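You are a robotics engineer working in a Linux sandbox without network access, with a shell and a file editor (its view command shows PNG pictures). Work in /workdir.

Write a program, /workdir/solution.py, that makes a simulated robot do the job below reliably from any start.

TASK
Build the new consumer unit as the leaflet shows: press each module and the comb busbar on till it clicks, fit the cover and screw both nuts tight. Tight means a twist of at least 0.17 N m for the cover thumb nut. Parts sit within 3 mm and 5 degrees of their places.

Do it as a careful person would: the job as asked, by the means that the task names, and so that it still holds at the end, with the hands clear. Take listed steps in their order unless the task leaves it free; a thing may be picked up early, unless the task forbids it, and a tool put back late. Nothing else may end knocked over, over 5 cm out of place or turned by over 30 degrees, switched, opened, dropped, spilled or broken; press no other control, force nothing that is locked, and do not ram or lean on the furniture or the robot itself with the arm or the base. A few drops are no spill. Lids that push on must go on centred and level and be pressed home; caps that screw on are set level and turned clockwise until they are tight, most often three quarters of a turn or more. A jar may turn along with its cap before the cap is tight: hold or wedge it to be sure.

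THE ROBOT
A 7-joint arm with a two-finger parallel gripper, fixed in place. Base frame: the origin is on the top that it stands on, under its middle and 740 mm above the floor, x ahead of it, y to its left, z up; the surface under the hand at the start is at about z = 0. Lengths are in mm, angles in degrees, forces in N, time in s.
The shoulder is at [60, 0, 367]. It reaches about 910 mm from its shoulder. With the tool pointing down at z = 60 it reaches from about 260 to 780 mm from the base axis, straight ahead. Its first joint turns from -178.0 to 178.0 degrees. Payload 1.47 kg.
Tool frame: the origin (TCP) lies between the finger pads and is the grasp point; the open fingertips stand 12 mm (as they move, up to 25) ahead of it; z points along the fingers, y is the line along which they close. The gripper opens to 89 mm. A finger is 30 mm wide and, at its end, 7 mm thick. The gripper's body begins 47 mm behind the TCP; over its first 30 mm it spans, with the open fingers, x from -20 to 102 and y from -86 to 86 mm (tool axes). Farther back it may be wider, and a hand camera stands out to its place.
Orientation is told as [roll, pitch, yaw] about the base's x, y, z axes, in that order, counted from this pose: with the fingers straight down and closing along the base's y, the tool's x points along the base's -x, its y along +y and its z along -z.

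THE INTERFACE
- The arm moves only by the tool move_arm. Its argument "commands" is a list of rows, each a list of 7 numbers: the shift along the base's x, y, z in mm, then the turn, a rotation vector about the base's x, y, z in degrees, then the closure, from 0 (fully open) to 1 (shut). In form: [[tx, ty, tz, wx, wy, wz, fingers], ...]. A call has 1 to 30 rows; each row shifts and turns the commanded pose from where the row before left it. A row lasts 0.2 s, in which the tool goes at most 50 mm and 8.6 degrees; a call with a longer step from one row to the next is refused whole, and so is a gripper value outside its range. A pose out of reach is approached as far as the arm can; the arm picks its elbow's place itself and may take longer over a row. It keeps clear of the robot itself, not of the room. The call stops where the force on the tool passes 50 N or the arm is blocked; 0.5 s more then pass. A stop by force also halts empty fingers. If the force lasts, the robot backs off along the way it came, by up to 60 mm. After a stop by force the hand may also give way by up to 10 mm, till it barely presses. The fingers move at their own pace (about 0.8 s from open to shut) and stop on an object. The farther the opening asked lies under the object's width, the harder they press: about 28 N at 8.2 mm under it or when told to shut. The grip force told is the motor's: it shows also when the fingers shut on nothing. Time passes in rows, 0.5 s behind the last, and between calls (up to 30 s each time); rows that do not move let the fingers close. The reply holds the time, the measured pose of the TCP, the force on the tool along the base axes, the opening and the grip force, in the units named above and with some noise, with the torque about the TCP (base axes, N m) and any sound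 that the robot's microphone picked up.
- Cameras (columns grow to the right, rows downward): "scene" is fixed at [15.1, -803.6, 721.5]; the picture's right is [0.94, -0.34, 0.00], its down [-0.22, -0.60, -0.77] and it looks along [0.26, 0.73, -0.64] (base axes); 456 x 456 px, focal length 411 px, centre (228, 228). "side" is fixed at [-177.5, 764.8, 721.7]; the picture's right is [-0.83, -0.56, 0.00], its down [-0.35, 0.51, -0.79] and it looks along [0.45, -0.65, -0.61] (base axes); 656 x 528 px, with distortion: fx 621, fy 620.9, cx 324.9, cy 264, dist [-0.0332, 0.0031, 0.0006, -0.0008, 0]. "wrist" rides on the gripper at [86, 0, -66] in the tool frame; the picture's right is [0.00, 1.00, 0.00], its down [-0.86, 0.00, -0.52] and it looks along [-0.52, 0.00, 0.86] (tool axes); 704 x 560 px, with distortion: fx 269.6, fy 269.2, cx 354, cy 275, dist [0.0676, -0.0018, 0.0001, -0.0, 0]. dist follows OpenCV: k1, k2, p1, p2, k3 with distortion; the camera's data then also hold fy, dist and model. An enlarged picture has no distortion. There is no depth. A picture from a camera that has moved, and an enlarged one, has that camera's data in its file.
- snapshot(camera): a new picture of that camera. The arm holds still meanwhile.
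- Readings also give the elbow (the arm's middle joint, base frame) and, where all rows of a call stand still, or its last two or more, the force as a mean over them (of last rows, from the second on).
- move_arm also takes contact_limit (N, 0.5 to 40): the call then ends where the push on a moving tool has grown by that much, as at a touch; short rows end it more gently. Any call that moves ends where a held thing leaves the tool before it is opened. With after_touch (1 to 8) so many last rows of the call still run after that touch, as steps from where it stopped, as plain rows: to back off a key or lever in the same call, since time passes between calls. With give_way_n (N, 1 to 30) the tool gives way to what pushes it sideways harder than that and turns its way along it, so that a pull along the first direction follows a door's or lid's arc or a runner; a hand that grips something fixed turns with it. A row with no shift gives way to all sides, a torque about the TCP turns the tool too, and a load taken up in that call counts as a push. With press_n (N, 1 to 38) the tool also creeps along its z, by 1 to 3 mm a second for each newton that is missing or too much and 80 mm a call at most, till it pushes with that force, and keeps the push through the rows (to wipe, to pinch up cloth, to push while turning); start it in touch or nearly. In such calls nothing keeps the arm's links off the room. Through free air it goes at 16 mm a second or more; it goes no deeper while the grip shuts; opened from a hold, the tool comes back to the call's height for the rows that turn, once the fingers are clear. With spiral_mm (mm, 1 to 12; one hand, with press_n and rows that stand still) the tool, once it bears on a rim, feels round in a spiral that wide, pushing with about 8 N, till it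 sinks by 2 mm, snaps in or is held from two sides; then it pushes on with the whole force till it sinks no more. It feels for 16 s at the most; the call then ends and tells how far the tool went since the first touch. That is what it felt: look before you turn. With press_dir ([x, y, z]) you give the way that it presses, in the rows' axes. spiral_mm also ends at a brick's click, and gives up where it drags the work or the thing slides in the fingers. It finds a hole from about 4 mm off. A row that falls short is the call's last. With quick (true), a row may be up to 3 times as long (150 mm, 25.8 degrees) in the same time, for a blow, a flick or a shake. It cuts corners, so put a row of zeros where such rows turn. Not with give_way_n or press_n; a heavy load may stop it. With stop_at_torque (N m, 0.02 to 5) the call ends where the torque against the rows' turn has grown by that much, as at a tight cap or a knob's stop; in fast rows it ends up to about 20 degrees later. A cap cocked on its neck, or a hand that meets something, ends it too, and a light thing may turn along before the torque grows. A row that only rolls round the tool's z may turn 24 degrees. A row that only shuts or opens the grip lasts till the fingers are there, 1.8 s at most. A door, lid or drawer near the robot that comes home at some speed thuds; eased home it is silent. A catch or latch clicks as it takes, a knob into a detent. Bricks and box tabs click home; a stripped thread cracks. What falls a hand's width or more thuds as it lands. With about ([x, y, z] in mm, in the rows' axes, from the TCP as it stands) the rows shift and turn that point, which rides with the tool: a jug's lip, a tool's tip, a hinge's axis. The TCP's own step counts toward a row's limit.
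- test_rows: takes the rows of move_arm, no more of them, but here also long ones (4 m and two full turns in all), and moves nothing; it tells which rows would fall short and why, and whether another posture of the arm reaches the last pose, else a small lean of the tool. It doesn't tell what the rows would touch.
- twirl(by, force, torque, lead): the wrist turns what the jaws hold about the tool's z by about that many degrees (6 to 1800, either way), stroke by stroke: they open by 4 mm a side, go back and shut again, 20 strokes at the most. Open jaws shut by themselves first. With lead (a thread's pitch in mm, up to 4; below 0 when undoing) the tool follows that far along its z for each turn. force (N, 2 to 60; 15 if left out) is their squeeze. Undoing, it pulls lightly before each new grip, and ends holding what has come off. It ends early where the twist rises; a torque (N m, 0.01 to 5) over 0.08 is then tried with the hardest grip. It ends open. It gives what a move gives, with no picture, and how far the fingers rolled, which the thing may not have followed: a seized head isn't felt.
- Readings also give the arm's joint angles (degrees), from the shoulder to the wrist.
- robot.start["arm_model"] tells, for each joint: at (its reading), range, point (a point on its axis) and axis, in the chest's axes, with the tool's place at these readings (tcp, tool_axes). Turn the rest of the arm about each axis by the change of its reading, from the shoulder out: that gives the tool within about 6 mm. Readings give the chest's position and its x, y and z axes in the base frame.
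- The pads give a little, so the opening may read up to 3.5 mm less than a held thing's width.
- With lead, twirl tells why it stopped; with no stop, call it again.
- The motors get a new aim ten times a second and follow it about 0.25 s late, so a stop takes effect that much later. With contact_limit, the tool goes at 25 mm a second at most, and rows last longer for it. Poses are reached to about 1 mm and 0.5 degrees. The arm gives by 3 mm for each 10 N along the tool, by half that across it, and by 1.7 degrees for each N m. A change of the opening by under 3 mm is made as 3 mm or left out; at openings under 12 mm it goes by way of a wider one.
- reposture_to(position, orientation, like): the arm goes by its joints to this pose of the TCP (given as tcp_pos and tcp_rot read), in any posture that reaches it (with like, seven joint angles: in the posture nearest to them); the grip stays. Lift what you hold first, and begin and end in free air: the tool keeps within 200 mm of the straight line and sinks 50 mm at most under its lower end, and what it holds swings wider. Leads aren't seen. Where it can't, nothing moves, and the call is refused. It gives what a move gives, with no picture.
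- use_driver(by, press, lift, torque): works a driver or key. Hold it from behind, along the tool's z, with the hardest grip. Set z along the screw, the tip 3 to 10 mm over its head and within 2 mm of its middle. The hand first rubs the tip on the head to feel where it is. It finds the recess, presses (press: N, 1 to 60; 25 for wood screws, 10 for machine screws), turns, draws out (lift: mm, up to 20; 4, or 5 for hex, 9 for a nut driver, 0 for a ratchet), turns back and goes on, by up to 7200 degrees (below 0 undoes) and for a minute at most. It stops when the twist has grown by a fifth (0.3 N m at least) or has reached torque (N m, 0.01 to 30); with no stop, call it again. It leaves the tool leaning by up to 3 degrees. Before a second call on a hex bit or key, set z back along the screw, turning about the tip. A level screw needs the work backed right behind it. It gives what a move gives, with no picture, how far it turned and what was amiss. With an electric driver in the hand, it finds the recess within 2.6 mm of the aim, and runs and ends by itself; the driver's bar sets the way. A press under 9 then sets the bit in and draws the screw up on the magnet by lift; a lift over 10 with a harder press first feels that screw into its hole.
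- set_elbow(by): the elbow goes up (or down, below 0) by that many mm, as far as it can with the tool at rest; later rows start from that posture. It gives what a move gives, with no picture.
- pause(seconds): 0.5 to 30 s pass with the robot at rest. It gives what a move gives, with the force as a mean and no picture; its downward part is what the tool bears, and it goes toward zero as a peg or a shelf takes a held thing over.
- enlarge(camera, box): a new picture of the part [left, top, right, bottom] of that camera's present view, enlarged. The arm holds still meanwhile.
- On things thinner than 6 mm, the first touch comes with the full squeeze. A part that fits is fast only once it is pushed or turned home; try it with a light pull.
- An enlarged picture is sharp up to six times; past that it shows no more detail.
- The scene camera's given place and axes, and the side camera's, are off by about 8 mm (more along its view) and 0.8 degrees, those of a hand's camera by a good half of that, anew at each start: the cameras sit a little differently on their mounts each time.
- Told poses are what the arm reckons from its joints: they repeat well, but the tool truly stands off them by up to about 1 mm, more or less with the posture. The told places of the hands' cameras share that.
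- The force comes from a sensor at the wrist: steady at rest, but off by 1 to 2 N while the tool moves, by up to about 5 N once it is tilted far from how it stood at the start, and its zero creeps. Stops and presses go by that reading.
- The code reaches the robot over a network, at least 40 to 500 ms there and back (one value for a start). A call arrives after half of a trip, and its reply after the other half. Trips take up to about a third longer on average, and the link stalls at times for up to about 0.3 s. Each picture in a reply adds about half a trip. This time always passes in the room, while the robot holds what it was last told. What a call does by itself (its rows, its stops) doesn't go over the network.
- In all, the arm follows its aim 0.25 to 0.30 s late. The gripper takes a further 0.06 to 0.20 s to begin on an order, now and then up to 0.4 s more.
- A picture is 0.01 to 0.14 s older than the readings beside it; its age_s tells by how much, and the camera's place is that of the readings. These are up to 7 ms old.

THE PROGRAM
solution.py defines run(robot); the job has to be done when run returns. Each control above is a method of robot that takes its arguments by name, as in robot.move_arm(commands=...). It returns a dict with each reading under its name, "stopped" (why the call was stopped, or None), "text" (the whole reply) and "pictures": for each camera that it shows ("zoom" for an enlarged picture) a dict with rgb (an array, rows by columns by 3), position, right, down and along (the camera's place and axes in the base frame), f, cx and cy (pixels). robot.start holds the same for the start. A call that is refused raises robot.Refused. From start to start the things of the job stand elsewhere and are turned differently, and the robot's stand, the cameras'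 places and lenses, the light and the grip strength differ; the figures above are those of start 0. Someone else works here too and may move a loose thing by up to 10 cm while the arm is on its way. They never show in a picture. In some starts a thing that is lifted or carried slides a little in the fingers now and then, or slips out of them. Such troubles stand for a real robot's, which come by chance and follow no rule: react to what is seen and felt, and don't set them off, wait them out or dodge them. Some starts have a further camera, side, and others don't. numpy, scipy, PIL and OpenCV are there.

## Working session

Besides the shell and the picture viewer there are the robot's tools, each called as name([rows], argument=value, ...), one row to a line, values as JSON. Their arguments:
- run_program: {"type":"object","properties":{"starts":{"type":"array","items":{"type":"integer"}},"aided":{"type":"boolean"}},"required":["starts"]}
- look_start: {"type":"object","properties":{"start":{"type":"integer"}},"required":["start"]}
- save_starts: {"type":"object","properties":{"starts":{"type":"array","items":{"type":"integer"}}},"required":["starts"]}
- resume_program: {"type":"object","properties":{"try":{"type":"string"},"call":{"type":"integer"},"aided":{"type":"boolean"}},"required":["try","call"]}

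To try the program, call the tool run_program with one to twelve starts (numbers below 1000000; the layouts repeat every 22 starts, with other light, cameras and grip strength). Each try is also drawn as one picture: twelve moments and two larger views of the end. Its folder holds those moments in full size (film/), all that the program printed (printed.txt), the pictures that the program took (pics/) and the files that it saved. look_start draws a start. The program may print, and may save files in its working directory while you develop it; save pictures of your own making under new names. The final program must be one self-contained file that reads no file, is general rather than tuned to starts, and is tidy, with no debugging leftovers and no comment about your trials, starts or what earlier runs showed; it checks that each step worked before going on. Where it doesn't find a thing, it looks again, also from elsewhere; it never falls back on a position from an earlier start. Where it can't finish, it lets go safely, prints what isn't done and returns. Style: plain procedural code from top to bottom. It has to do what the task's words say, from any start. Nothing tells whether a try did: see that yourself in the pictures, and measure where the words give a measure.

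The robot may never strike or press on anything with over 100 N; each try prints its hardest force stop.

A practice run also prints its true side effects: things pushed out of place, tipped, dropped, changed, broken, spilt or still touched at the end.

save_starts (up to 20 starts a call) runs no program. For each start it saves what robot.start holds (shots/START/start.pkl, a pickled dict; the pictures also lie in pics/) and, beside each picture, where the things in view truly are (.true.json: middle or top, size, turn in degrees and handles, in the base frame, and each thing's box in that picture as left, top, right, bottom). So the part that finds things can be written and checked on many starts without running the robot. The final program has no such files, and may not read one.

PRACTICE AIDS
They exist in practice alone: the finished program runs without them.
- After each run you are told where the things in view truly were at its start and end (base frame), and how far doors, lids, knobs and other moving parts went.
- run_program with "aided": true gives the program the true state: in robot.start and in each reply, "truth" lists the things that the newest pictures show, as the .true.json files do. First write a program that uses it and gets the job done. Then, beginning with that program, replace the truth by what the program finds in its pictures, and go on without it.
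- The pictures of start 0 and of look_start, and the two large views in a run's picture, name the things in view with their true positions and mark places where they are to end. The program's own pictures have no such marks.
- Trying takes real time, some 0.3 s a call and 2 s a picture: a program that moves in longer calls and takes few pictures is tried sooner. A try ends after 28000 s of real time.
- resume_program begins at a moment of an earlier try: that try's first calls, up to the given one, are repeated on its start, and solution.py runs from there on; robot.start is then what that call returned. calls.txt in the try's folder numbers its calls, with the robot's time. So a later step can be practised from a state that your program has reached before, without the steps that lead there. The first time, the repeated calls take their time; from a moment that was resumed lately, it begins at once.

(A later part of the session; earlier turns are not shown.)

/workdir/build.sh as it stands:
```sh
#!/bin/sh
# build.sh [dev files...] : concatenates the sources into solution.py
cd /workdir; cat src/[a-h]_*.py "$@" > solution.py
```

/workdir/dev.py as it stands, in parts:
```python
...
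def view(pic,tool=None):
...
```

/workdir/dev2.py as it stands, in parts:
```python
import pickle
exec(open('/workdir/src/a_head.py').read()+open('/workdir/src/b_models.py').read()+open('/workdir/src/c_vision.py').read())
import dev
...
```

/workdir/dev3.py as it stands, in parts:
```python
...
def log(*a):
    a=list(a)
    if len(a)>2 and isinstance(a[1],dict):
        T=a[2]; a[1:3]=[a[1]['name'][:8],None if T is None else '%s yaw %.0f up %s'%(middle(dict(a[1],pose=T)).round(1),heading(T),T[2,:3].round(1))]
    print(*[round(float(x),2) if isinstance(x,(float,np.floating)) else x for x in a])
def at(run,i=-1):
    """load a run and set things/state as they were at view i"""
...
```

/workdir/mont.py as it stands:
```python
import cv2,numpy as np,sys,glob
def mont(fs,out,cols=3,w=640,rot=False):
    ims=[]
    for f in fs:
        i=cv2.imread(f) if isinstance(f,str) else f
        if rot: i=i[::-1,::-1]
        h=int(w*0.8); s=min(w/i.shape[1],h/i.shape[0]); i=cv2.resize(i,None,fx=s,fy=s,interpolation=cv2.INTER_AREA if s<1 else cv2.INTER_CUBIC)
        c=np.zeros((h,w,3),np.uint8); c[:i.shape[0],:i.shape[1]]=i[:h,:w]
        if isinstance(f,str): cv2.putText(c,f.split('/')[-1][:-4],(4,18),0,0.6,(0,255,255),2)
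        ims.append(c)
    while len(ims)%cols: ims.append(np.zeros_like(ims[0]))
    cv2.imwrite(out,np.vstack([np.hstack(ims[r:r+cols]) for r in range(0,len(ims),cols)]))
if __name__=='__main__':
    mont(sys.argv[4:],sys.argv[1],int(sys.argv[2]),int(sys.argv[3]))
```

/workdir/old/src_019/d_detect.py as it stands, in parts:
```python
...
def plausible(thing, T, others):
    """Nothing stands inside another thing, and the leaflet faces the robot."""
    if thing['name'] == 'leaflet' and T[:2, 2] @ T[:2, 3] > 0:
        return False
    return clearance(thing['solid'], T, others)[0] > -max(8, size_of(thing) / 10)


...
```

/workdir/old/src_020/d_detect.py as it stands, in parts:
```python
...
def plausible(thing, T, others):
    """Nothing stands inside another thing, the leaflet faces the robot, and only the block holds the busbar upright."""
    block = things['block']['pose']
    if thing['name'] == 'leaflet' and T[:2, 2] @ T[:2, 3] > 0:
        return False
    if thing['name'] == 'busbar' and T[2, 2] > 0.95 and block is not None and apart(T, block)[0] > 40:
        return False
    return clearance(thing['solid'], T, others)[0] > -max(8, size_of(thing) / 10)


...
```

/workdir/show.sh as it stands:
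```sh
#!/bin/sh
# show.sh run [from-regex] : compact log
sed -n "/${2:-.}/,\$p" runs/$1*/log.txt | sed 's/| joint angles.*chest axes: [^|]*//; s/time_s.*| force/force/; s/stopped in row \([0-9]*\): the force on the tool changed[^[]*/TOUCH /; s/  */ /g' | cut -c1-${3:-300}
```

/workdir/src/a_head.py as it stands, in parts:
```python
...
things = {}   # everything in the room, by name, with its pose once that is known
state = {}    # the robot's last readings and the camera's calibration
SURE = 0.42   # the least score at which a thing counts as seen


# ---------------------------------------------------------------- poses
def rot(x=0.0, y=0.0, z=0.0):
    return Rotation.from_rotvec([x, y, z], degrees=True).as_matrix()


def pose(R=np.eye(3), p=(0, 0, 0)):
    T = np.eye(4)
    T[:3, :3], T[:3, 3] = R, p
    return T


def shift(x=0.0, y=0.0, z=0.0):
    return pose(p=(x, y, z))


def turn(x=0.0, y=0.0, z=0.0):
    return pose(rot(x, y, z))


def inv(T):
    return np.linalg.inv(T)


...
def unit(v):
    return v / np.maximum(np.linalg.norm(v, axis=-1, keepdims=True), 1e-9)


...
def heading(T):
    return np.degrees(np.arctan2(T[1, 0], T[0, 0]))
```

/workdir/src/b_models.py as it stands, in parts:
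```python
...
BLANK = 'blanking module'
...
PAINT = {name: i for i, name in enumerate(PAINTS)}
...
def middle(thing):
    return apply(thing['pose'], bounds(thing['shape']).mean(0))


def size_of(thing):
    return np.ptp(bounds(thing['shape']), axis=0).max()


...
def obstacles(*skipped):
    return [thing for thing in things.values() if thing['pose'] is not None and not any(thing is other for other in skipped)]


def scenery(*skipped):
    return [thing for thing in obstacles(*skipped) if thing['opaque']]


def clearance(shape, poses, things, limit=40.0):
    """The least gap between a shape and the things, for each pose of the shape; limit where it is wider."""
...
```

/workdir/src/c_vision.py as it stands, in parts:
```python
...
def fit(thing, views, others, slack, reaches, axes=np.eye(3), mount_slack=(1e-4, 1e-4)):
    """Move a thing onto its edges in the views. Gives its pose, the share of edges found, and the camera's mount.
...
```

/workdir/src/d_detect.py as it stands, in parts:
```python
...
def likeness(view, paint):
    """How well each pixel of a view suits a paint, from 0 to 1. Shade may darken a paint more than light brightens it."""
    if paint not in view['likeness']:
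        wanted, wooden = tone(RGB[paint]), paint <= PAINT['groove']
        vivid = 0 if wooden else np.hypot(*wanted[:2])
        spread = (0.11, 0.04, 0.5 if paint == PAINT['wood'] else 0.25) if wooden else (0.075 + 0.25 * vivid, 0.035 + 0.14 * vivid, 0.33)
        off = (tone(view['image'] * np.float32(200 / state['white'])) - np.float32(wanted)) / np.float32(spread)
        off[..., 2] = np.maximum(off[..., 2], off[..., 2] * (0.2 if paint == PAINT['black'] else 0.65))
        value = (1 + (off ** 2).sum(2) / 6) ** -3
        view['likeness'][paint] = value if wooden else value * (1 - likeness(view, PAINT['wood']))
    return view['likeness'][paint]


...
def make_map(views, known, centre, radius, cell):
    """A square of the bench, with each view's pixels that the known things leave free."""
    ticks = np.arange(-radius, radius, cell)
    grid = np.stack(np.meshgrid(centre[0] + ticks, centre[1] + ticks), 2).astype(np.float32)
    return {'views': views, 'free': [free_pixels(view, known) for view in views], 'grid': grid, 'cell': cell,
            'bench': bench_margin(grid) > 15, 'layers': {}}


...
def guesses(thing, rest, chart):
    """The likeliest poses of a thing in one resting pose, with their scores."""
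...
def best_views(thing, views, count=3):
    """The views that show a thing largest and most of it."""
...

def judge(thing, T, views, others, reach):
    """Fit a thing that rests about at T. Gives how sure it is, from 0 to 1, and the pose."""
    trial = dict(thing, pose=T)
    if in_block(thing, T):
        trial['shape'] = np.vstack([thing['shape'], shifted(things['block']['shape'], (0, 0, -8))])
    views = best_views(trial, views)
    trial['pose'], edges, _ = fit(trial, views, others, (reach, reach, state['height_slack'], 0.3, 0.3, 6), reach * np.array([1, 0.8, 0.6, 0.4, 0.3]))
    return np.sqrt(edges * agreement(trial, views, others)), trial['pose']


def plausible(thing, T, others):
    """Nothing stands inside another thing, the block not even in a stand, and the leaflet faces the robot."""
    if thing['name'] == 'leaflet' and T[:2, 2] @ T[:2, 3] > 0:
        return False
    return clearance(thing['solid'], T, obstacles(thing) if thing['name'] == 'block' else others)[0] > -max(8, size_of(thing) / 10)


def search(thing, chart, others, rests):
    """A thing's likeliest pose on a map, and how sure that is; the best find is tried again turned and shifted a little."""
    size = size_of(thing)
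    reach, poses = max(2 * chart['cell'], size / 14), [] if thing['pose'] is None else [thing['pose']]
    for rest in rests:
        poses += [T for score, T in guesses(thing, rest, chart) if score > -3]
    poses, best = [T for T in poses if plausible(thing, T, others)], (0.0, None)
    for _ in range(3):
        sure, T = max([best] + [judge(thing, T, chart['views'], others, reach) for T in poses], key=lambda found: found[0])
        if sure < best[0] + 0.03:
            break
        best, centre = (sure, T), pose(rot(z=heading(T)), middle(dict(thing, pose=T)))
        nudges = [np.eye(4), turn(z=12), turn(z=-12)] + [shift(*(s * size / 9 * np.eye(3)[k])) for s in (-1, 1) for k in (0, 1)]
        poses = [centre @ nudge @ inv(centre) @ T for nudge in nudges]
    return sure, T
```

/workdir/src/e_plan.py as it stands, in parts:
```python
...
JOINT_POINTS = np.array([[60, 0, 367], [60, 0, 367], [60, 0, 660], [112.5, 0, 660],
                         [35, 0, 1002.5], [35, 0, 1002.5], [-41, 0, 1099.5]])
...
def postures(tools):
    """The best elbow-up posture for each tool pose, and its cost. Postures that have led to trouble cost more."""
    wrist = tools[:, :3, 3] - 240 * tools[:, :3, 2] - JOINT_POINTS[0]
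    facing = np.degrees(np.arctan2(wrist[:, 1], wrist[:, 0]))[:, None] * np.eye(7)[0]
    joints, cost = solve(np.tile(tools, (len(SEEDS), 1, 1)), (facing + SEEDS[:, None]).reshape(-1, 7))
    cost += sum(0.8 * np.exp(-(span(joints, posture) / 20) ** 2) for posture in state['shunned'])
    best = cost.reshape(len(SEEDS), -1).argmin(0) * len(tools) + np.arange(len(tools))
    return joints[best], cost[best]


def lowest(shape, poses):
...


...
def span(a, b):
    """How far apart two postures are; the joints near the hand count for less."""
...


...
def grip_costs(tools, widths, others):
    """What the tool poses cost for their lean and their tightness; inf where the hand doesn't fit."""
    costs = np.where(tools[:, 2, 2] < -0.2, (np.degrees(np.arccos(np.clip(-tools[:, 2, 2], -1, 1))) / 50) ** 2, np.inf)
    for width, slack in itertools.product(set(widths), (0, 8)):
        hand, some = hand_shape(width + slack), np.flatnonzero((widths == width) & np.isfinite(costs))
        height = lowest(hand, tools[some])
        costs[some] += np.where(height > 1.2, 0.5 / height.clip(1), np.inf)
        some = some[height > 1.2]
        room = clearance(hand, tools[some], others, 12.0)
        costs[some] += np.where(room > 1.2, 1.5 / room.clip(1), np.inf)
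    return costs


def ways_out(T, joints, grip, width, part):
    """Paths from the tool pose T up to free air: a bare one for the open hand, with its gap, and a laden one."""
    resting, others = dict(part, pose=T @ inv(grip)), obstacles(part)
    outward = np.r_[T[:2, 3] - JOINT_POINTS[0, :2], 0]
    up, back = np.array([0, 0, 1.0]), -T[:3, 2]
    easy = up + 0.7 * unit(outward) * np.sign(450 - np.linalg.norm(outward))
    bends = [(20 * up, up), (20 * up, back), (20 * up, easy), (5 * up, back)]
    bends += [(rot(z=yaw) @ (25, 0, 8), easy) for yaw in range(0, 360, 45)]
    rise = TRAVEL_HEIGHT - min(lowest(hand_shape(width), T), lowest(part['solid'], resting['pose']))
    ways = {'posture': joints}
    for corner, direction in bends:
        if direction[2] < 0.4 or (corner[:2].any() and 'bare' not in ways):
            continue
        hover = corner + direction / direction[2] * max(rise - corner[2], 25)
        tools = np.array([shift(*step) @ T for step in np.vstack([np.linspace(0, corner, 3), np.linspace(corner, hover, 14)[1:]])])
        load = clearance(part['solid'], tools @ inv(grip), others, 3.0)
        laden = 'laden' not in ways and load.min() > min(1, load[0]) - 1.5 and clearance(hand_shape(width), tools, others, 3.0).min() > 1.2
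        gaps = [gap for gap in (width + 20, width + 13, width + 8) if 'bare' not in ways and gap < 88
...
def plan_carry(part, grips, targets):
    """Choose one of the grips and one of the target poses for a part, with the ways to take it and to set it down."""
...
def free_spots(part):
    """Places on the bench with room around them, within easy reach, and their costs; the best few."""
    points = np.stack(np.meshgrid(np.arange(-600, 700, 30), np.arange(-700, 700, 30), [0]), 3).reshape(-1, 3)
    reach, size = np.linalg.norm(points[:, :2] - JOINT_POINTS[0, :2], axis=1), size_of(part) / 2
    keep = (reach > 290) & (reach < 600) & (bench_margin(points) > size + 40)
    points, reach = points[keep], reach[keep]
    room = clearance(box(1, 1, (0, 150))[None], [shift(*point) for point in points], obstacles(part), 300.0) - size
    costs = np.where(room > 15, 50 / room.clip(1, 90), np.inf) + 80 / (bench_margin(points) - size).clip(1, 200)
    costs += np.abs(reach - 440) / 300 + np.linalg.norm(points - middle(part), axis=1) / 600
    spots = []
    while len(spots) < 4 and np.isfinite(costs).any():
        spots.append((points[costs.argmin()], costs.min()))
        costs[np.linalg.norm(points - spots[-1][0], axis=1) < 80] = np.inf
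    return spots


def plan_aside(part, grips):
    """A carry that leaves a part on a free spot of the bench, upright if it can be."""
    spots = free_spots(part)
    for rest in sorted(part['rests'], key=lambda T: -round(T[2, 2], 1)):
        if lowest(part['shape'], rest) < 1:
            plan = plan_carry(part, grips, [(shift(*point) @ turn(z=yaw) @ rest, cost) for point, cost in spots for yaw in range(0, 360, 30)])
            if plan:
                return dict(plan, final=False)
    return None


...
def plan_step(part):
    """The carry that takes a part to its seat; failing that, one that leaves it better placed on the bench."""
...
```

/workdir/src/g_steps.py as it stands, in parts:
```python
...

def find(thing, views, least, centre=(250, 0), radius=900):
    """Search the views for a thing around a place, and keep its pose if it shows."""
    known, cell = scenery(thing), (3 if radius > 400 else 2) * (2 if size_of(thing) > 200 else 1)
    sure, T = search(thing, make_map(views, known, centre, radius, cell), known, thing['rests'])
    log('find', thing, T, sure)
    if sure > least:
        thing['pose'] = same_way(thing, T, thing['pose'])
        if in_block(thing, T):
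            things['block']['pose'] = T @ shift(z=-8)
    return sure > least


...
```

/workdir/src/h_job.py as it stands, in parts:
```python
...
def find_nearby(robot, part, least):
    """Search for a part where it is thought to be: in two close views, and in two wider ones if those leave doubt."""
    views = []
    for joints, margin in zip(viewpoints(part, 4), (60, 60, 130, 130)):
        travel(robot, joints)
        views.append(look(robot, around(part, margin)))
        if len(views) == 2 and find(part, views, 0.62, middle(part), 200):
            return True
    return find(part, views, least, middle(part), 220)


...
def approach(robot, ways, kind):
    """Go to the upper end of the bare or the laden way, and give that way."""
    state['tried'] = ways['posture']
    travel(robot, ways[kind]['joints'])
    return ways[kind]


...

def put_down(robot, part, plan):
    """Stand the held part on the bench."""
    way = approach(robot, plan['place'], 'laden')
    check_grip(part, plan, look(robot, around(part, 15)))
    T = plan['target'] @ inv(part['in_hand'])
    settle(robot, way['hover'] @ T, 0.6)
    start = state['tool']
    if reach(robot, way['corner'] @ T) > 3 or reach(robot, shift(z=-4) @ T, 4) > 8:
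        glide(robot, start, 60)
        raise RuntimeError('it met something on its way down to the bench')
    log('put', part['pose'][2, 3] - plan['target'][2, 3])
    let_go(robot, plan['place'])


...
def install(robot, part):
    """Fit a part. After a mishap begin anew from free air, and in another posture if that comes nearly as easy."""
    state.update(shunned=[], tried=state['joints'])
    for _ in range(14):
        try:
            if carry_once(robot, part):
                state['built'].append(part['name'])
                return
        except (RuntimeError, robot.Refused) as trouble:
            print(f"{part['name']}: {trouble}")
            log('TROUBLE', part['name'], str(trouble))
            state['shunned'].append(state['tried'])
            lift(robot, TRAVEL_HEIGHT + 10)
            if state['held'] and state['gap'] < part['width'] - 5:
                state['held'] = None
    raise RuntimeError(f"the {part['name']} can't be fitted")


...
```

```bash
cd /workdir; ls runs | tail -30; cp -r src old/src_022; cat refind.py; ./show.sh 022_start107 . 200 | head -40
```

```text
017_start111
017_start112
017_start113
018_start111
019_start111
019_start112
019_start113
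019_start114
019_start115
019_start116
020_start100
020_start101
020_start102
020_start117
020_start118
020_start119
020_start120
020_start121
021_start101
022_start102
022_start103
022_start104
022_start105
022_start106
022_start107
022_start108
022_start109
022_start110
022_start118
022_start121
import sys; sys.path.insert(0,'/workdir')
from dev3 import *
import dev3,re
# refind.py RUN [names]: redo each close find of a run with the present code; compare with the truth
dev3.log=lambda *a: L.append(a[3])
for d in sorted(glob.glob(f'runs/{sys.argv[1]}*')):
    d=d[5:]; V,t=at(d); state['height_slack']=float(os.environ.get('HS',.1)); out=''
    for l in open(f'runs/{d}/log.txt'):
        m=re.match(r'\[\d+ v(\d+) \d+s\] find (\w+).* ([\d.]+)$',l)
        if not m or int(m[1])<15 or V[int(m[1])]['tag'][:4]!=m[2][:4] or (sys.argv[2:] and m[2][:4] not in sys.argv[2:]): continue
        i=int(m[1]); v=V[i]; part=things[v['tag']]
        for n in things: things[n]['pose']=v['poses'].get(n)
        if part['pose'] is None: continue
        L=[]; find(part,V[i-1:i+1],0,middle(part),200)
        x=min([x for x in v['truth'] if NAMES[x['name']] in part['name']],key=lambda x:np.linalg.norm(x['centre']-middle(part)))
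        P=apply(part['pose'],corners(part['solid'])); out+=' %s %s>%.2f e%.1f t%d;'%(m[2][:4],m[3],L[0],np.linalg.norm((x['centre']-middle(part))[:2]),abs(x['tilt']-np.degrees(np.arccos(np.clip(part['pose'][2,2],-1,1)))))
    print(d,out)
[18 v7 31s] find unit [ 309.2 -202.3 52.6] yaw -90 up [-0. 0. 1.] 0.61
[18 v7 31s] find leaflet [ 555.9 -375.7 135. ] yaw -97 up [-0. 0.9 0.5] 0.79
[18 v7 31s] find cover [550.8 177.7 43.7] yaw 76 up [0. 0. 1.] 0.75
[31 v13 56s] find unit [ 309.4 -200.7 55.5] yaw -90 up [0. 0. 1.] 0.61
[31 v13 56s] calibration [0.8, 0.64] [-1.6 -4.4 1.4] [-0.1 0.1 -0.6] [ 310.1 -200. 0.1] -89.83
[31 v13 56s] find leaflet [ 559.1 -371. 132.7] yaw -96 up [-0. 0.9 0.5] 0.80
[31 v13 56s] find cover [548.2 181.8 43.6] yaw 77 up [0. 0. 1.] 0.76
[31 v13 56s] find isolator [239.3 103.7 44.8] yaw -88 up [-0. 0. 1.] 0.63
[31 v13 56s] find earth le [ 254.6 -666.6 17.8] yaw 130 up [1. 0. 0.] 0.67
[31 v13 56s] find purple b [ 124. -362. 45.] yaw -72 up [0. 0. 1.] 0.71
[31 v13 56s] find blue bre [242.6 4.2 45. ] yaw -88 up [-0. 0. 1.] 0.62
[31 v13 56s] find orange b [ 171.4 -508.2 45. ] yaw -72 up [0. 0. 1.] 0.65
[31 v13 56s] find yellow b [237.7 158. 45. ] yaw -88 up [-0. 0. 1.] 0.59
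[31 v13 56s] find green br [ 138.1 -405.2 44.9] yaw -72 up [0. 0. 1.] 0.65
[31 v13 56s] find blanking [360.1 161.4 8.7] yaw -129 up [-1. -0. 0.] 0.89
[31 v13 56s] find busbar [ 437.9 -324.3 7.6] yaw 88 up [-0. 0.5 0.9] 0.80
[31 v13 56s] find left nut [ 421. -595.3 10.1] yaw 123 up [-0. 0. 1.] 0.65
[31 v13 56s] find right nu [ 377.1 -675.7 10.1] yaw 135 up [-0. 0. 1.] 0.50
[31 v13 56s] wall 430
[31 v13 56s] find block None 0.00
[31 v13 56s] ===== isolator
[35 v15 63s] find isolator [239. 102.9 45. ] yaw -88 up [-0. 0. 1.] 0.79
[35 v15 63s] plan True 45.00 65.00 [ 0. 0. 72.2] [ 0. 0. -1.] [ 309.9 -127.9 29.1]
[39 v16 79s] hover isolator [239.5 102.9 45. ] yaw -88 up [-0. -0. 1.] 0.77 [0.5 0.1]
[50 v16 99s] grip 44.90 26.50 [-0.1, 0.4, -0.1]
[58 v17 115s] in hand 0.97 [-0.6 -0.2 0.1] [-0.1 -0.1 -0.1]
[58 v17 115s] sight 0.76 [ 0.2 0.4 -0. ] off [-0.3 0.1 90.9] [0.1 0.2 0.4]
[62 v17 123s] lowered [-0.4 -0.6 -0.5]
[63 v18 123s] in hand 0.93 [ 0.1 -0.1 -0.2] [ 0. -0. -0.]
[63 v18 123s] sight 0.78 [-0. 0.4 -0. ] off [ 1.9 -0.5 13.6] [ 0.4 0. -0.1]
[67 v18 129s] lowered [ 0.3 0.4 -0.3]
[68 v19 129s] in hand 0.91 [-0.1 -0.2 -0.4] [-0. 0. 0.]
[68 v19 129s] sight 0.82 [0. 0.6 0.1] off [0.5 0.4 7.9] [ 0.3 -0. -0.1]
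[68 v19 129s] lowered [ 0.3 0.4 -0.1]
[69 v19 131s] reach TOUCH 3.45
[69 v19 131s] lowered [-0.1 0.4 1.4]
[70 v19 133s] press 14 {} [-4.1, 2.2, 12.8] 
[70 v19 133s] at [-0. 0.6 1.3]
[71 v19 136s] press 22 {} [-5.8, 2.9, 18.8] 
[71 v19 136s] at [-0.1 0.6 1.4]
```

```bash
cd /workdir; ./show.sh 022_start121 "===== blank" 220 | head -70; ls runs/022_start121* runs/022_start109*
```

```text
[398 v79 717s] ===== blanking module
[402 v81 724s] find blanking [187. 733.1 8.7] yaw -89 up [-1. -0. 0.] 0.78
[402 v81 724s] plan False 45.90 65.90 [-20.2 -42. 22.9] [1. 0. 0.] [ 76.5 408.5 8.8]
[405 v82 733s] hover blanking [187.1 733.2 8.7] yaw -67 up [-1. -0. 0.] 0.91 [0.2 0.2]
[408 v82 742s] grip 46.00 24.50 [0.0, -0.4, 0.1]
[413 v83 750s] loose 0.61 0.65
[413 v83 750s] in hand 0.61 [ 0.2 0.3 -0.1] [-0. 0.1 0.1]
[416 v83 759s] reach TOUCH 4.18
[416 v83 759s] put -0.11
[423 v85 770s] find blanking [ 59.5 379.1 8.9] yaw -133 up [-1. -0. 0.] 0.82
[423 v85 770s] plan False 45.90 65.90 [-21.7 36.5 22.9] [ 1. 0.3 -0. ] [ 88.5 396.4 8.8]
[426 v86 777s] hover blanking [ 59.3 379.4 8.9] yaw -167 up [-1. -0. 0.] 0.96 [0.3 0.2]
[431 v86 788s] grip 46.00 25.00 [0.4, -0.3, -0.8]
[435 v87 793s] in hand 0.96 [-0.1 0. 0.1] [ 0.1 -0.1 0.3]
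[438 v87 802s] reach TOUCH 4.22
[438 v87 802s] put 0.11
[445 v89 812s] find blanking [ 59.1 379.9 8.8] yaw -49 up [1. 0. 0.] 0.82
[445 v89 812s] plan False 45.90 65.90 [-21.7 36.5 22.9] [ 1. 0.3 -0. ] [ 88.5 396.4 8.8]
[448 v90 821s] hover blanking [ 59. 380.4 8.8] yaw 144 up [-1. -0. 0.] 0.95 [0.5 0.1]
[452 v90 831s] grip 46.00 25.60 [0.3, -0.7, -0.9]
[456 v91 836s] in hand 0.96 [-0.4 -0.2 -0.1] [0.3 0. 0.5]
[458 v91 843s] reach TOUCH 4.22
[458 v91 843s] put 0.16
[465 v93 853s] find blanking [ 59.1 379.7 8.8] yaw -14 up [1. 0. 0.] 0.83
[465 v93 853s] plan False 45.90 65.90 [-21.7 36.5 22.9] [ 1. 0.3 -0. ] [ 88.5 396.4 8.8]
[468 v94 861s] hover blanking [ 59.3 380. 8.8] yaw 149 up [-1. -0. 0.] 0.93 [0.3 0.1]
[476 v94 877s] grip 46.00 25.00 [0.3, -0.6, -1.0]
[480 v95 881s] in hand 0.96 [-0.3 0.2 -0.2] [ 0.2 -0.1 0.3]
[485 v95 892s] reach TOUCH 4.25
[485 v95 892s] put 0.26
[492 v97 902s] find blanking [ 59.1 380.3 8.8] yaw -48 up [1. 0. 0.] 0.83
[492 v97 902s] plan False 45.90 65.90 [-21.7 36.5 22.9] [ 1. 0.3 -0. ] [ 88.5 396.4 8.8]
[495 v98 910s] hover blanking [ 59.2 380.7 8.8] yaw 143 up [-1. -0. 0.] 0.94 [0.4 0.1]
[500 v98 921s] grip 46.00 24.60 [0.2, -0.8, -1.2]
[504 v99 926s] in hand 0.97 [-0.2 0.1 -0.1] [ 0.2 -0.1 0.3]
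[506 v99 933s] reach TOUCH 4.08
[506 v99 933s] put 0.14
[513 v101 943s] find blanking [ 59.7 379.8 8.8] yaw -12 up [1. 0. 0.] 0.82
[513 v101 943s] plan False 45.90 65.90 [-21.7 36.5 22.9] [ 1. 0.3 -0. ] [ 88.5 396.4 8.8]
[516 v102 952s] hover blanking [ 59.7 379.9 8.8] yaw 157 up [-1. -0. 0.] 0.96 [0.1 0.1]
[521 v102 963s] grip 46.00 24.70 [0.1, -0.5, -1.3]
[525 v103 967s] in hand 0.97 [-0.1 0.2 -0.4] [ 0.1 -0.1 0.2]
[530 v103 978s] reach TOUCH 4.53
[530 v103 978s] put 0.38
[537 v105 988s] find blanking [ 59. 380.7 8.8] yaw -20 up [1. 0. 0.] 0.83
[537 v105 988s] plan False 45.90 65.90 [-21.7 36.5 22.9] [ 1. 0.3 -0. ] [ 88.5 396.4 8.8]
[540 v106 996s] hover blanking [ 58.9 381.2 8.8] yaw 147 up [-1. -0. 0.] 0.95 [0.5 0.2]
[544 v106 1006s] grip 46.00 25.00 [0.1, -0.4, -1.1]
[548 v107 1010s] in hand 0.95 [ 0.3 -0. -0.6] [ 0.2 -0.1 0.3]
[551 v107 1019s] reach TOUCH 4.39
[551 v107 1019s] put 0.49
[558 v109 1029s] find blanking [ 59.9 378.9 8.8] yaw -17 up [1. 0. 0.] 0.83
[558 v109 1029s] plan False 45.90 65.90 [-21.7 36.5 22.9] [ 1. 0.3 -0. ] [ 88.5 396.4 8.8]
[561 v110 1037s] hover blanking [ 59.8 379.3 8.8] yaw 158 up [-1. -0. 0.] 0.96 [0.4 0.1]
[565 v110 1047s] grip 46.00 25.20 [0.3, -0.6, -0.4]
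[569 v111 1051s] in hand 0.94 [-0.1 -0.2 -0.1] [ 0.2 -0.1 0.3]
[573 v111 1061s] reach TOUCH 3.91
[573 v111 1061s] put -0.11
[580 v113 1071s] find blanking [ 58.6 379.8 8.8] yaw 172 up [-1. -0. 0.] 0.82
[580 v113 1071s] plan False 45.90 65.90 [-21.7 36.5 22.9] [ 1. 0.3 -0. ] [ 88.5 396.4 8.8]
[583 v114 1078s] hover blanking [ 58.7 380.3 8.8] yaw 162 up [-1. -0. 0.] 0.95 [0.5 0.1]
[591 v114 1093s] grip 46.00 25.00 [0.2, -0.2, -1.2]
[595 v115 1098s] in hand 0.97 [-0.3 0.2 -0.1] [ 0.1 -0.1 0.3]
[598 v115 1106s] reach TOUCH 4.03
[598 v115 1106s] put 0.22
[605 v117 1116s] find blanking [ 59.4 379.6 8.8] yaw 162 up [-1. -0. 0.] 0.83
[605 v117 1116s] plan False 45.90 65.90 [-21.7 36.5 22.9] [ 1. 0.3 -0. ] [ 88.5 396.4 8.8]
[608 v118 1124s] hover blanking [ 59.4 379.9 8.8] yaw 154 up [-1. -0. 0.] 0.92 [0.3 0.1]
[615 v118 1138s] grip 46.00 25.70 [-0.2, -0.6, -0.4]
[619 v119 1143s] in hand 0.95 [ 0.5 -0. -0. ] [ 0.1 -0.3 0.7]
runs/022_start109:
calls.txt
film
film.png
pics
printed.txt
solution.py

runs/022_start121:
calls.txt
film
film.png
log.txt
o.pkl
pics
printed.txt
solution.py
```

```bash
cd /workdir; cat > t3.py <<'E'
from dev3 import *
V,t=at('022_start121',85)
part=things[BLANK]
print([(p,round(c,2)) for p,c in free_spots(part)])
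rest=[T for T in part['rests'] if abs(T[2,0])>.9][0]
up=[T for T in part['rests'] if T[2,2]>.9 and lowest(part['shape'],T)<1][0]
for p,c in free_spots(part):
    out=''
    for yaw in range(0,360,30):
        part['pose']=shift(*p)@turn(z=yaw)@rest
        t0=time.time()
        plan=plan_carry(part,part['grips'],[(shift(*q)@turn(z=y)@up,c) for q,c in free_spots(part) for y in range(0,360,30)])
        o=unit(p[:2]-JOINT_POINTS[0,:2]); n=part['pose'][:2,2]
        out+=' %d:%s(%.0fs)'%(np.degrees(np.arctan2(o[0]*n[1]-o[1]*n[0],o@n)),'-' if plan is None else '%.0f'%np.degrees(np.arccos(abs(plan['grip'][0,2]))),time.time()-t0)
    print(p,out,flush=True)
E
timeout 560 python3 t3.py
```

```text
[(array([ 60, 380,   0]), np.float64(1.6)), (array([120, 320,   0]), np.float64(1.97)), (array([ 30, 470,   0]), np.float64(2.19)), (array([ 540, -130,    0]), np.float64(2.48))]
[ 60 380   0]  90:15(1s) 120:-(1s) 149:-(1s) 180:30(0s) -150:30(0s) -120:30(1s) -90:45(0s) -59:45(0s) -30:45(0s) 0:45(0s) 30:45(0s) 59:-(1s)
[120 320   0]  100:-(1s) 130:-(0s) 160:-(0s) -169:-(0s) -139:-(0s) -109:30(0s) -79:30(0s) -49:30(0s) -19:30(0s) 10:30(0s) 40:45(0s) 70:30(1s)
[ 30 470   0]  86:-(1s) 116:-(1s) 146:30(1s) 176:-(1s) -153:30(1s) -123:45(1s) -93:45(0s) -63:45(0s) -33:45(0s) -3:45(0s) 26:30(0s) 56:-(1s)
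[ 540 -130    0]  -164:45(0s) -134:60(0s) -104:60(0s) -74:60(0s) -44:45(0s) -14:15(0s) 15:15(0s) 45:15(0s) 75:15(0s) 105:15(0s) 135:45(0s) 165:45(0s)
```

```bash
cd /workdir; for d in runs/019* runs/020* runs/021* runs/022*; do [ -f $d/log.txt ] && { echo "== $d $(grep -c TROUBLE $d/log.txt)"; grep -B3 -E "TROUBLE.*(slipped|moved in)" $d/log.txt | grep -vE "^--" | sed 's/  */ /g' | cut -c1-150 | grep -E "TROUBLE|STOP|SOUND" ; }; done
```

```text
== runs/019_start111 2
[496 v103 774s] TROUBLE busbar it has moved in the fingers
== runs/019_start112 1
== runs/019_start113 2
[71 v21 153s] TROUBLE isolator it has moved in the fingers
[233 v54 387s] STOP move_arm stopped in row 4: the held thing left the tool; the commanded pose is now the measured one [271.3, -271.4, 164.5] 35.10
[233 v54 387s] TROUBLE orange breaker it slipped out of the fingers
== runs/019_start114 0
== runs/019_start115 1
[499 v101 829s] TROUBLE busbar it has moved in the fingers
== runs/019_start116 6
[70 v20 156s] STOP move_arm stopped in row 5: the held thing left the tool; the commanded pose is now the measured one [511.2, -39.2, 174.7] 35.30
[70 v20 156s] TROUBLE isolator it slipped out of the fingers
[388 v79 687s] SOUND ['heard: thud']
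[388 v79 687s] STOP move_arm stopped in row 5: the held thing left the tool; the commanded pose is now the measured one [227.8, 143.7, 193.2] 35.30
[388 v79 687s] TROUBLE yellow breaker it slipped out of the fingers
[441 v88 774s] TROUBLE yellow breaker it has moved in the fingers
[649 v126 1107s] TROUBLE busbar it slipped out of the fingers
[694 v134 1185s] TROUBLE busbar it has moved in the fingers
== runs/020_start100 20
== runs/020_start101 7
[430 v85 835s] TROUBLE orange breaker it has moved in the fingers
== runs/020_start102 0
== runs/020_start117 0
== runs/020_start118 14
== runs/020_start119 3
[230 v56 413s] STOP move_arm stopped in row 1: the held thing left the tool; the commanded pose is now the measured one [244.1, -371.8, 104.8] 35.10
[230 v56 413s] TROUBLE orange breaker it slipped out of the fingers
[344 v79 592s] TROUBLE green breaker it has moved in the fingers
[448 v99 746s] TROUBLE busbar it has moved in the fingers
== runs/020_start120 1
[192 v42 360s] TROUBLE purple breaker it has moved in the fingers
== runs/020_start121 14
== runs/022_start102 1
[225 v49 510s] TROUBLE blue breaker it has moved in the fingers
== runs/022_start106 1
== runs/022_start107 17
== runs/022_start110 1
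== runs/022_start118 1
== runs/022_start121 0
```

```bash
cd /workdir; for r in 019_start113 019_start116 020_start119; do echo "== $r"; grep -B6 -A7 -E "TROUBLE.*(slipped)" runs/$r/log.txt | sed 's/  */ /g' | cut -c1-140; done; echo; grep -h TROUBLE runs/019*/log.txt runs/020_start1{01,17,19,20}/log.txt runs/022_start1{02,06,10,18}/log.txt | sed 's/.*TROUBLE//' | sort | uniq -c
```

```text
== 019_start113
[218 v51 362s] ===== orange breaker
[222 v53 368s] find orange b [ 270.8 -260.5 44.7] yaw -89 up [-0. 0. 1.] 0.66
[222 v53 368s] plan True 45.00 65.00 [ 8.5 0. 72.2] [ 0. 0. -1.] [309.5 73.4 29.4]
[225 v54 374s] hover orange b [ 270.8 -261. 45.9] yaw -89 up [-0.1 -0. 1. ] 0.68 [1.2 0.4]
[231 v54 385s] grip 45.20 25.50 [-0.3, -0.4, 0.3]
[233 v54 387s] STOP move_arm stopped in row 4: the held thing left the tool; the commanded pose is now the measured one [271.3, -271.4, 164.
[233 v54 387s] TROUBLE orange breaker it slipped out of the fingers
[238 v56 394s] find orange b [ 258.3 -230.7 31.3] yaw 131 up [ 1. 0. -0.] 0.86
[238 v56 394s] plan False 45.00 65.00 [27.9 0. 62.7] [-0.9 -0. -0.5] [ 240.1 -399.9 0. ]
[241 v57 402s] hover orange b [ 257.9 -230.9 31. ] yaw 142 up [ 1. 0. -0.] 0.88 [0.5 0.2]
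[248 v57 413s] grip 44.70 25.50 [0.1, 0.0, 0.1]
[256 v58 424s] loose 0.18 0.25
[256 v58 424s] in hand 0.18 [-1.4 0.7 1.2] [-0.1 -0.1 0. ]
[262 v58 435s] reach TOUCH 4.45
== 019_start116
[51 v17 121s] put 0.32
[58 v19 131s] find isolator [510.9 -39.9 37.4] yaw -90 up [ 0. -0. 1.] 0.73
[58 v19 131s] plan True 45.00 65.00 [ 0. 0. 72.2] [ 0. 0. -1.] [ 309.5 -127.7 29.1]
[61 v20 141s] hover isolator [511.2 -39.7 36.7] yaw -90 up [-0. -0. 1.] 0.83 [0.8 0.1]
[68 v20 154s] grip 45.10 25.80 [-0.3, 0.4, 0.1]
[70 v20 156s] STOP move_arm stopped in row 5: the held thing left the tool; the commanded pose is now the measured one [511.2, -39.2, 174.7]
[70 v20 156s] TROUBLE isolator it slipped out of the fingers
[75 v22 163s] find isolator [543. -77.2 17.6] yaw 24 up [-1. 0. -0.] 0.78
[75 v22 163s] plan False 45.90 65.90 [-18.2 42. 22.9] [1. 0. 0.] [510.1 -3. 17.8]
[78 v23 169s] hover isolator [542.8 -77.3 17.4] yaw 13 up [-1. 0. -0.] 0.68 [0.5 0.2]
[86 v23 183s] grip 45.80 25.40 [-1.0, 0.0, -0.3]
[90 v24 187s] loose 0.63 0.63
[90 v24 187s] in hand 0.63 [-0.5 -0.2 -0.4] [-0.1 -0.1 0.2]
[94 v24 197s] reach TOUCH 3.92
--
[375 v78 662s] find yellow b [227.3 150.1 44.7] yaw -90 up [-0. -0. 1.] 0.72
[375 v78 662s] plan True 45.00 65.00 [ 8.5 0. 72.2] [ 0. 0. -1.] [ 309.9 -244.7 29.1]
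[378 v79 670s] hover yellow b [227.7 150.6 44.7] yaw -89 up [-0. -0. 1.] 0.69 [0.5 0.2]
[386 v79 684s] grip 44.80 25.10 [-2.1, 0.4, 4.3]
[388 v79 687s] SOUND ['heard: thud']
[388 v79 687s] STOP move_arm stopped in row 5: the held thing left the tool; the commanded pose is now the measured one [227.8, 143.7, 193.2
[388 v79 687s] TROUBLE yellow breaker it slipped out of the fingers
[394 v81 694s] find yellow b [233.3 114.2 30.7] yaw 3 up [-1. 0. -0.] 0.76
[394 v81 694s] plan False 45.00 65.00 [-23.5 -0. 67.9] [ 0.7 0. -0.7] [510. -39.9 0. ]
[399 v81 705s] swing off [-17. -22. 0. 178. 55. 56. 27.] [ 32. -54. -92. 181. -33. 43. 81.]
[400 v82 705s] hover yellow b [233.5 114.4 30.5] yaw -52 up [-1. 0. 0.] 0.58 [0.4 0.2]
[405 v82 714s] grip 44.80 25.10 [-0.5, 0.5, 1.0]
[410 v83 721s] in hand 0.95 [-0.8 -0.4 -0.4] [ 0.1 0.1 -0.3]
[414 v83 730s] reach TOUCH 3.57
--
[631 v124 1070s] find busbar [ 290.7 -743. 7.6] yaw 2 up [0. 0.5 0.9] 0.74
[631 v124 1070s] plan False 15.60 35.60 [-0. 2.3 38.5] [ 0. -0.9 -0.5] [500.3 -40. 0.3]
[634 v125 1078s] hover busbar [ 290.5 -742.9 7.9] yaw 3 up [0. 0.5 0.9] 0.68 [0.4 0.9]
[641 v125 1091s] grip 16.10 24.60 [-0.5, 0.1, -0.5]
[647 v126 1100s] in hand 0.90 [-0.8 -0.3 0.2] [-0.4 0. 0.4]
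[649 v126 1107s] reach stopped in row 4: the held thing left the tool; the commanded pose is now the measured one 1.25
[649 v126 1107s] TROUBLE busbar it slipped out of the fingers
[654 v128 1115s] find busbar [572.1 -39.9 3.9] yaw -104 up [-0. 1. 0.] 0.62
[654 v128 1115s] plan False 15.60 35.60 [ 0. 18.1 31.6] [ 0. -1. 0.] [519.7 -45.6 15.6]
[657 v129 1122s] hover busbar [573.3 -40. 2.1] yaw -104 up [-0. 1. 0.] 0.51 [2.2 0. ]
[664 v129 1135s] grip 16.10 24.10 [0.2, 1.0, 0.5]
[668 v130 1140s] in hand 0.81 [-0.9 -0.3 2. ] [-0.1 0.1 0.1]
[672 v130 1148s] put -4.09
[679 v132 1159s] find busbar [509.8 -38.4 10.8] yaw 60 up [-0. -1. -0.2] 0.53
== 020_start119
[217 v53 381s] find orange b [ 240.4 -363.3 45.1] yaw -66 up [-0. 0. 1.] 0.60
[222 v55 394s] find orange b [ 240.1 -363.8 45.1] yaw -66 up [-0. 0. 1.] 0.60
[222 v55 394s] plan True 45.00 65.00 [ 8.5 0. 72.2] [ 0. 0. -1.] [309.2 -26.3 28.9]
[225 v56 402s] hover orange b [ 240.4 -364. 45.1] yaw -66 up [-0. 0. 1.] 0.67 [0.3 0.3]
[228 v56 411s] grip 45.20 25.30 [0.5, -0.3, 0.6]
[230 v56 413s] STOP move_arm stopped in row 1: the held thing left the tool; the commanded pose is now the measured one [244.1, -371.8, 104.
[230 v56 413s] TROUBLE orange breaker it slipped out of the fingers
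[235 v58 420s] find orange b [ 240.7 -364.2 45. ] yaw -66 up [-0. 0. 1.] 0.68
[235 v58 420s] plan True 45.00 65.00 [ 8.5 0. 72.2] [ 0. 0. -1.] [309.2 -26.3 28.9]
[238 v59 428s] hover orange b [ 240.8 -364. 45. ] yaw -66 up [-0. 0. 1.] 0.67 [0.1 0.2]
[246 v59 441s] grip 45.20 24.90 [0.4, -0.6, 0.6]
[250 v60 447s] in hand 0.82 [-0.5 -0.2 -0.1] [-0. 0. -0.2]
[250 v60 447s] sight 0.77 [-0.2 0.6 0.3] off [-1.2 -0.3 90.7] [ 0.3 -0.1 0.2]
[254 v60 454s] lowered [ 0. 0.2 -0. ]

      1  blanking module it caught on its way down to its seat
      3  blanking module it didn't click
      1  blue breaker it has moved in the fingers
      1  blue breaker it met something on its way down to the bench
      4  busbar it has moved in the fingers
      1  busbar it slipped out of the fingers
      7  earth leakage breaker the fingers didn't close on it as they should
      1  green breaker it has moved in the fingers
      1  isolator it has moved in the fingers
      1  isolator it slipped out of the fingers
      1  orange breaker it has moved in the fingers
      2  orange breaker it slipped out of the fingers
      1  purple breaker it has moved in the fingers
      1  yellow breaker it has moved in the fingers
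      1  yellow breaker it slipped out of the fingers
```

```bash
cd /workdir; for d in runs/019* runs/020* runs/022*; do [ -f $d/log.txt ] && { grep -B7 -E "TROUBLE.*(moved in)" $d/log.txt | sed 's/  */ /g' | grep -E "grip|in hand|TROUBLE|reach|press" | cut -c1-100; }; done
```

```text
[491 v102 766s] grip 16.00 24.90 [0.1, 0.3, 0.4]
[496 v103 774s] in hand 0.66 [-0.1 0.1 1.3] [ 0.2 -3.7 -0.1]
[496 v103 774s] TROUBLE busbar it has moved in the fingers
[67 v20 147s] grip 44.70 25.00 [0.2, 0.6, 0.4]
[71 v21 153s] in hand 0.96 [-0.7 0.3 4.2] [-0. -0. 0.1]
[71 v21 153s] TROUBLE isolator it has moved in the fingers
[495 v100 822s] grip 15.90 24.90 [-0.1, -0.3, 0.0]
[499 v101 829s] in hand 0.26 [ 2.4 -0.4 8.6] [ 0.2 27.6 0.1]
[499 v101 829s] TROUBLE busbar it has moved in the fingers
[431 v86 761s] grip 44.80 24.70 [-0.4, 0.4, 0.1]
[435 v87 766s] in hand 0.79 [-0. -0.2 -0.3] [ 0. 0. -0.]
[441 v88 774s] in hand 0.46 [0.1 0.1 4.9] [-0.2 0.6 -0. ]
[441 v88 774s] TROUBLE yellow breaker it has moved in the fingers
[688 v133 1177s] grip 16.10 25.00 [0.0, 0.5, -0.7]
[694 v134 1185s] in hand 0.56 [-0.5 -0.2 0.9] [ 0.3 -7.6 -0. ]
[694 v134 1185s] TROUBLE busbar it has moved in the fingers
[425 v84 828s] grip 44.80 25.70 [-0.4, 0.1, 0.2]
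[430 v85 835s] in hand 0.92 [-0.5 0.4 3.9] [ 0.1 -0.1 0.1]
[430 v85 835s] TROUBLE orange breaker it has moved in the fingers
[334 v77 578s] grip 44.80 25.40 [0.5, -0.7, 0.8]
[338 v78 584s] in hand 0.78 [-0.3 -0.3 0. ] [-0.2 -0.1 -0.3]
[344 v79 592s] in hand 0.44 [ 0.5 -0.1 4.6] [ 0.3 -0.5 -0.4]
[344 v79 592s] TROUBLE green breaker it has moved in the fingers
[442 v98 739s] in hand 0.69 [-0.6 -0.1 0.1] [-0. -0.2 0. ]
[448 v99 746s] in hand 0.33 [-0.4 0.4 1. ] [ 0.2 -5. 0. ]
[448 v99 746s] TROUBLE busbar it has moved in the fingers
[182 v40 346s] grip 44.80 24.10 [-0.6, 1.1, 0.1]
[186 v41 351s] in hand 0.94 [ 0.3 -1. 0.7] [-0. 0.2 -0.1]
[192 v42 360s] in hand 0.90 [-0.1 0.3 2.6] [-0.1 -0.3 -0.2]
[192 v42 360s] TROUBLE purple breaker it has moved in the fingers
[221 v48 504s] grip 17.50 27.50 [0.1, -0.2, 0.3]
[225 v49 510s] in hand 0.38 [ 1.5 0.1 -2.5] [ 0.1 16.3 -0.3]
[225 v49 510s] TROUBLE blue breaker it has moved in the fingers
```

```bash
cd /workdir; python3 - <<'E'
import re
def sub(f,a,b):
    s=open(f).read(); assert s.count(a)==1,(f,a,s.count(a)); open(f,'w').write(s.replace(a,b))
d='src/d_detect.py'
sub(d,"""        view['likeness'][paint] = value if wooden else value * (1 - likeness(view, PAINT['wood']))
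    return view['likeness'][paint]""","""        view['likeness'][paint] = cv2.convertScaleAbs(value if wooden else value * (1 - likeness(view, PAINT['wood'])), alpha=255)
    return view['likeness'][paint] / np.float32(255)""")
sub(d,'''def judge(thing, T, views, others, reach):
    """Fit a thing that rests about at T. Gives how sure it is, from 0 to 1, and the pose."""''','''def judge(thing, T, views, others, reach, fallen=False):
    """Fit a thing that rests about at T; a fallen one may lie higher, and lean. Gives how sure it is, from 0 to 1, and the pose."""''')
sub(d,"""    views = best_views(trial, views)
    trial['pose'], edges, _ = fit(trial, views, others, (reach, reach, state['height_slack'], 0.3, 0.3, 6), reach * np.array([1, 0.8, 0.6, 0.4, 0.3]))""",
"""    views = best_views(trial, views)
    slack = (reach, reach, reach, 6, 6, 6) if fallen else (reach, reach, state['height_slack'], 0.3, 0.3, 6)
    trial['pose'], edges, _ = fit(trial, views, others, slack, reach * np.array([1, 0.8, 0.6, 0.4, 0.3]))""")
sub(d,'''    """Nothing stands inside another thing, the block not even in a stand, and the leaflet faces the robot."""''','''    """Nothing stands inside another thing, and the leaflet faces the robot."""''')
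sub(d,"clearance(thing['solid'], T, obstacles(thing) if thing['name'] == 'block' else others)[0]","clearance(thing['solid'], T, others)[0]")
s=open(d).read(); i=s.index('def search(')
s=s[:i]+'''def search(thing, chart, others, fallen=False):
    """A thing's likeliest pose on a map, and how sure that is; the best find is tried again turned and shifted a little."""
    size = size_of(thing)
    reach, poses = max(2 * chart['cell'], size / 14), [] if thing['pose'] is None else [thing['pose']]
    for rest, height in itertools.product(thing['rests'], (12, 28) if fallen else (0,)):
        poses += [T for score, T in guesses(thing, shift(z=height) @ rest, chart) if score > -3]
    poses, best = [T for T in poses if plausible(thing, T, others)], (0.0, None)
    axes = np.vstack([np.eye(3), -np.eye(3)])
    nudges = [np.eye(4)] + [shift(*size / 9 * axis) for axis in axes if fallen or not axis[2]]
    nudges += [turn(*(12 if axis[2] else 20) * axis) for axis in axes if fallen or axis[2]]
    for _ in range(6 if fallen else 3):
        sure, T = max([best] + [judge(thing, T, chart['views'], others, reach, fallen) for T in poses], key=lambda found: found[0])
        if sure < best[0] + 0.03:
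            break
        best, centre = (sure, T), pose(rot(z=heading(T)), middle(dict(thing, pose=T)))
        poses = [centre @ nudge @ inv(centre) @ T for nudge in nudges]
    return sure, T


'''
open(d,'w').write(s)
g='src/g_steps.py'
sub(g,'''def find(thing, views, least, centre=(250, 0), radius=900):
    """Search the views for a thing around a place, and keep its pose if it shows."""
    known, cell = scenery(thing), (3 if radius > 400 else 2) * (2 if size_of(thing) > 200 else 1)
    sure, T = search(thing, make_map(views, known, centre, radius, cell), known, thing['rests'])
    log('find', thing, T, sure)
''','''def find(thing, views, least, centre=(250, 0), radius=900, fallen=False):
    """Search the views for a thing around a place, and keep its pose if it shows. A fallen one may lie on top of others."""
    known = obstacles(thing) if thing['name'] == 'block' else scenery(thing)
    cell = (3 if radius > 400 else 2) * (2 if size_of(thing) > 200 else 1)
    sure, T = search(thing, make_map(views, known, centre, radius, cell), known)
    log('find', thing, T, sure)
    if fallen and sure < PLAIN:
        score, other = search(thing, make_map(views, [], centre, radius, cell), known, fallen)
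        log('fallen', thing, other, score)
        sure, T = (score, other) if score > sure + 0.08 else (sure, T)
''')
sub('src/a_head.py',"SURE = 0.42   # the least score at which a thing counts as seen\n","SURE = 0.42   # the least score at which a thing counts as seen\nPLAIN = 0.62  # the score that leaves no doubt\n")
h='src/h_job.py'
sub(h,"find(part, views, 0.62, middle(part), 200)","find(part, views, PLAIN, middle(part), 200)")
sub(h,"return find(part, views, least, middle(part), 220)","return find(part, views, least, middle(part), 220, fallen=True)")
sub(h,"state['tried'] = ways['posture']","state['tried'] = ways")
sub(h,"""        put_down(robot, part, plan)
        return False""","""        put_down(robot, part, plan)
        state['shunned'].append(plan['place'])
        return False""")
sub(h,"state.update(shunned=[], tried=state['joints'])","state.update(shunned=[], tried={'posture': state['joints'], 'tool': state['tool']})")
e='src/e_plan.py'
sub(e,"span(joints, posture) / 20) ** 2) for posture in state['shunned'])","span(joints, tried['posture']) / 20) ** 2) for tried in state['shunned'])")
sub(e,'''    """What the tool poses cost for their lean and their tightness; inf where the hand doesn't fit."""
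    costs = np.where(tools[:, 2, 2] < -0.2, (np.degrees(np.arccos(np.clip(-tools[:, 2, 2], -1, 1))) / 50) ** 2, np.inf)
''','''    """What the tool poses cost for their lean, their tightness and being like earlier tries; inf where the hand doesn't fit."""
    costs = np.where(tools[:, 2, 2] < -0.2, (np.degrees(np.arccos(np.clip(-tools[:, 2, 2], -1, 1))) / 50) ** 2, np.inf)
    for T in (tried['tool'] for tried in state['shunned']):
        turned = 2 - tools[:, :3, 2] @ T[:3, 2] - np.abs(tools[:, :3, 1] @ T[:3, 1])
        costs += 0.8 * np.exp(-(np.linalg.norm(tools[:, :3, 3] - T[:3, 3], axis=1) / 40) ** 2 - turned / 0.1)
''')
sub(e,"ways = {'posture': joints}","ways = {'posture': joints, 'tool': T}")
sub(e,"""    spots = []
    while len(spots)""","""    for tried in state['shunned']:
        costs += 0.8 * np.exp(-(np.linalg.norm(points[:, :2] - tried['tool'][:2, 3], axis=1) / 70) ** 2)
    spots = []
    while len(spots)""")
sub(e,'''    """A carry that leaves a part on a free spot of the bench, upright if it can be."""
    spots = free_spots(part)
    for rest in sorted(part['rests'], key=lambda T: -round(T[2, 2], 1)):
        if lowest(part['shape'], rest) < 1:
            plan = plan_carry(part, grips, [(shift(*point) @ turn(z=yaw) @ rest, cost) for point, cost in spots for yaw in range(0, 360, 30)])
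''','''    """A carry that leaves a part on a free spot of the bench: upright if it can be, else with its top away from the robot."""
    spots = free_spots(part)
    for rest in sorted(part['rests'], key=lambda T: -round(T[2, 2], 1)):
        if lowest(part['shape'], rest) < 1:
            targets = [(shift(*point) @ turn(z=yaw) @ rest, cost) for point, cost in spots for yaw in range(0, 360, 30)]
            plan = plan_carry(part, grips, [(T, cost - T[:2, 2] @ unit(T[:2, 3] - JOINT_POINTS[0, :2])) for T, cost in targets])
''')
E
cat > t3.py <<'E'
from dev3 import *
import resource
V,t=at('022_start107',13)
state['height_slack']=.1
for n in things:
    if n in V[14]['poses']: things[n]['pose']=V[14]['poses'][n]
t0=time.time(); find(things['block'],V[:8],.5); print([x['centre'] for a,x in t if a=='block'],time.time()-t0)
for run,i,name in (('019_start113',56,'orange breaker'),('019_start116',81,'yellow breaker')):
    V,t=at(run,i); state['height_slack']=.1; part=things[name]; t0=time.time()
    find(part,V[i-1:i+1],0,middle(part),220,True); print([(x['centre'],x['tilt']) for x in V[i]['truth'] if name.split()[0] in x['name']],time.time()-t0)
V,t=at('022_start121',81); part=things[BLANK]; part['pose']=V[82]['poses'][BLANK]
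for k in range(3):
    plan=plan_step(part); print(plan['final'],plan['grip'][:3,2],plan['target'][:3,2:].T); part['pose']=plan['target']; state['shunned'].append(plan['place'])
print(resource.getrusage(0).ru_maxrss/1e3)
E
timeout 560 python3 t3.py
```

```text
find block [ 367.4 -453.6    8. ] yaw -90 up [0. 0. 1.] 0.71
[[370.0, -450.0, 8.0]] 1.2916738986968994
find orange b [ 253.9 -228.7    8.9] yaw -42 up [ 1. -0.  0.] 0.5
fallen orange b [ 258.3 -230.6   31.6] yaw 73 up [ 1. -0. -0.] 0.87
[([258.0, -231.0, 31.0], 90)] 6.842184066772461
find yellow b [221.3 115.    8.8] yaw 149 up [-1. -0. -0.] 0.46
fallen yellow b [233.4 114.2  31.5] yaw -15 up [-1.  0.  0.] 0.77
[([233.0, 114.0, 31.0], 90)] 7.072519063949585
False [1. 0. 0.] [[  0.    1.    0. ]
 [ 30.  437.1   8.8]]
False [ 0.71  0.   -0.71] [[  0.   0.   1.]
 [ 30. 440.   0.]]
True [ 0.  0. -1.] [[  0.     0.     1.  ]
 [308.86 218.33  29.55]]
268.344
```

```bash
cd /workdir; ./build.sh src/z_dev.py; python3 -c "import ast;ast.parse(open('solution.py').read())"
```

```text
(no output)
```

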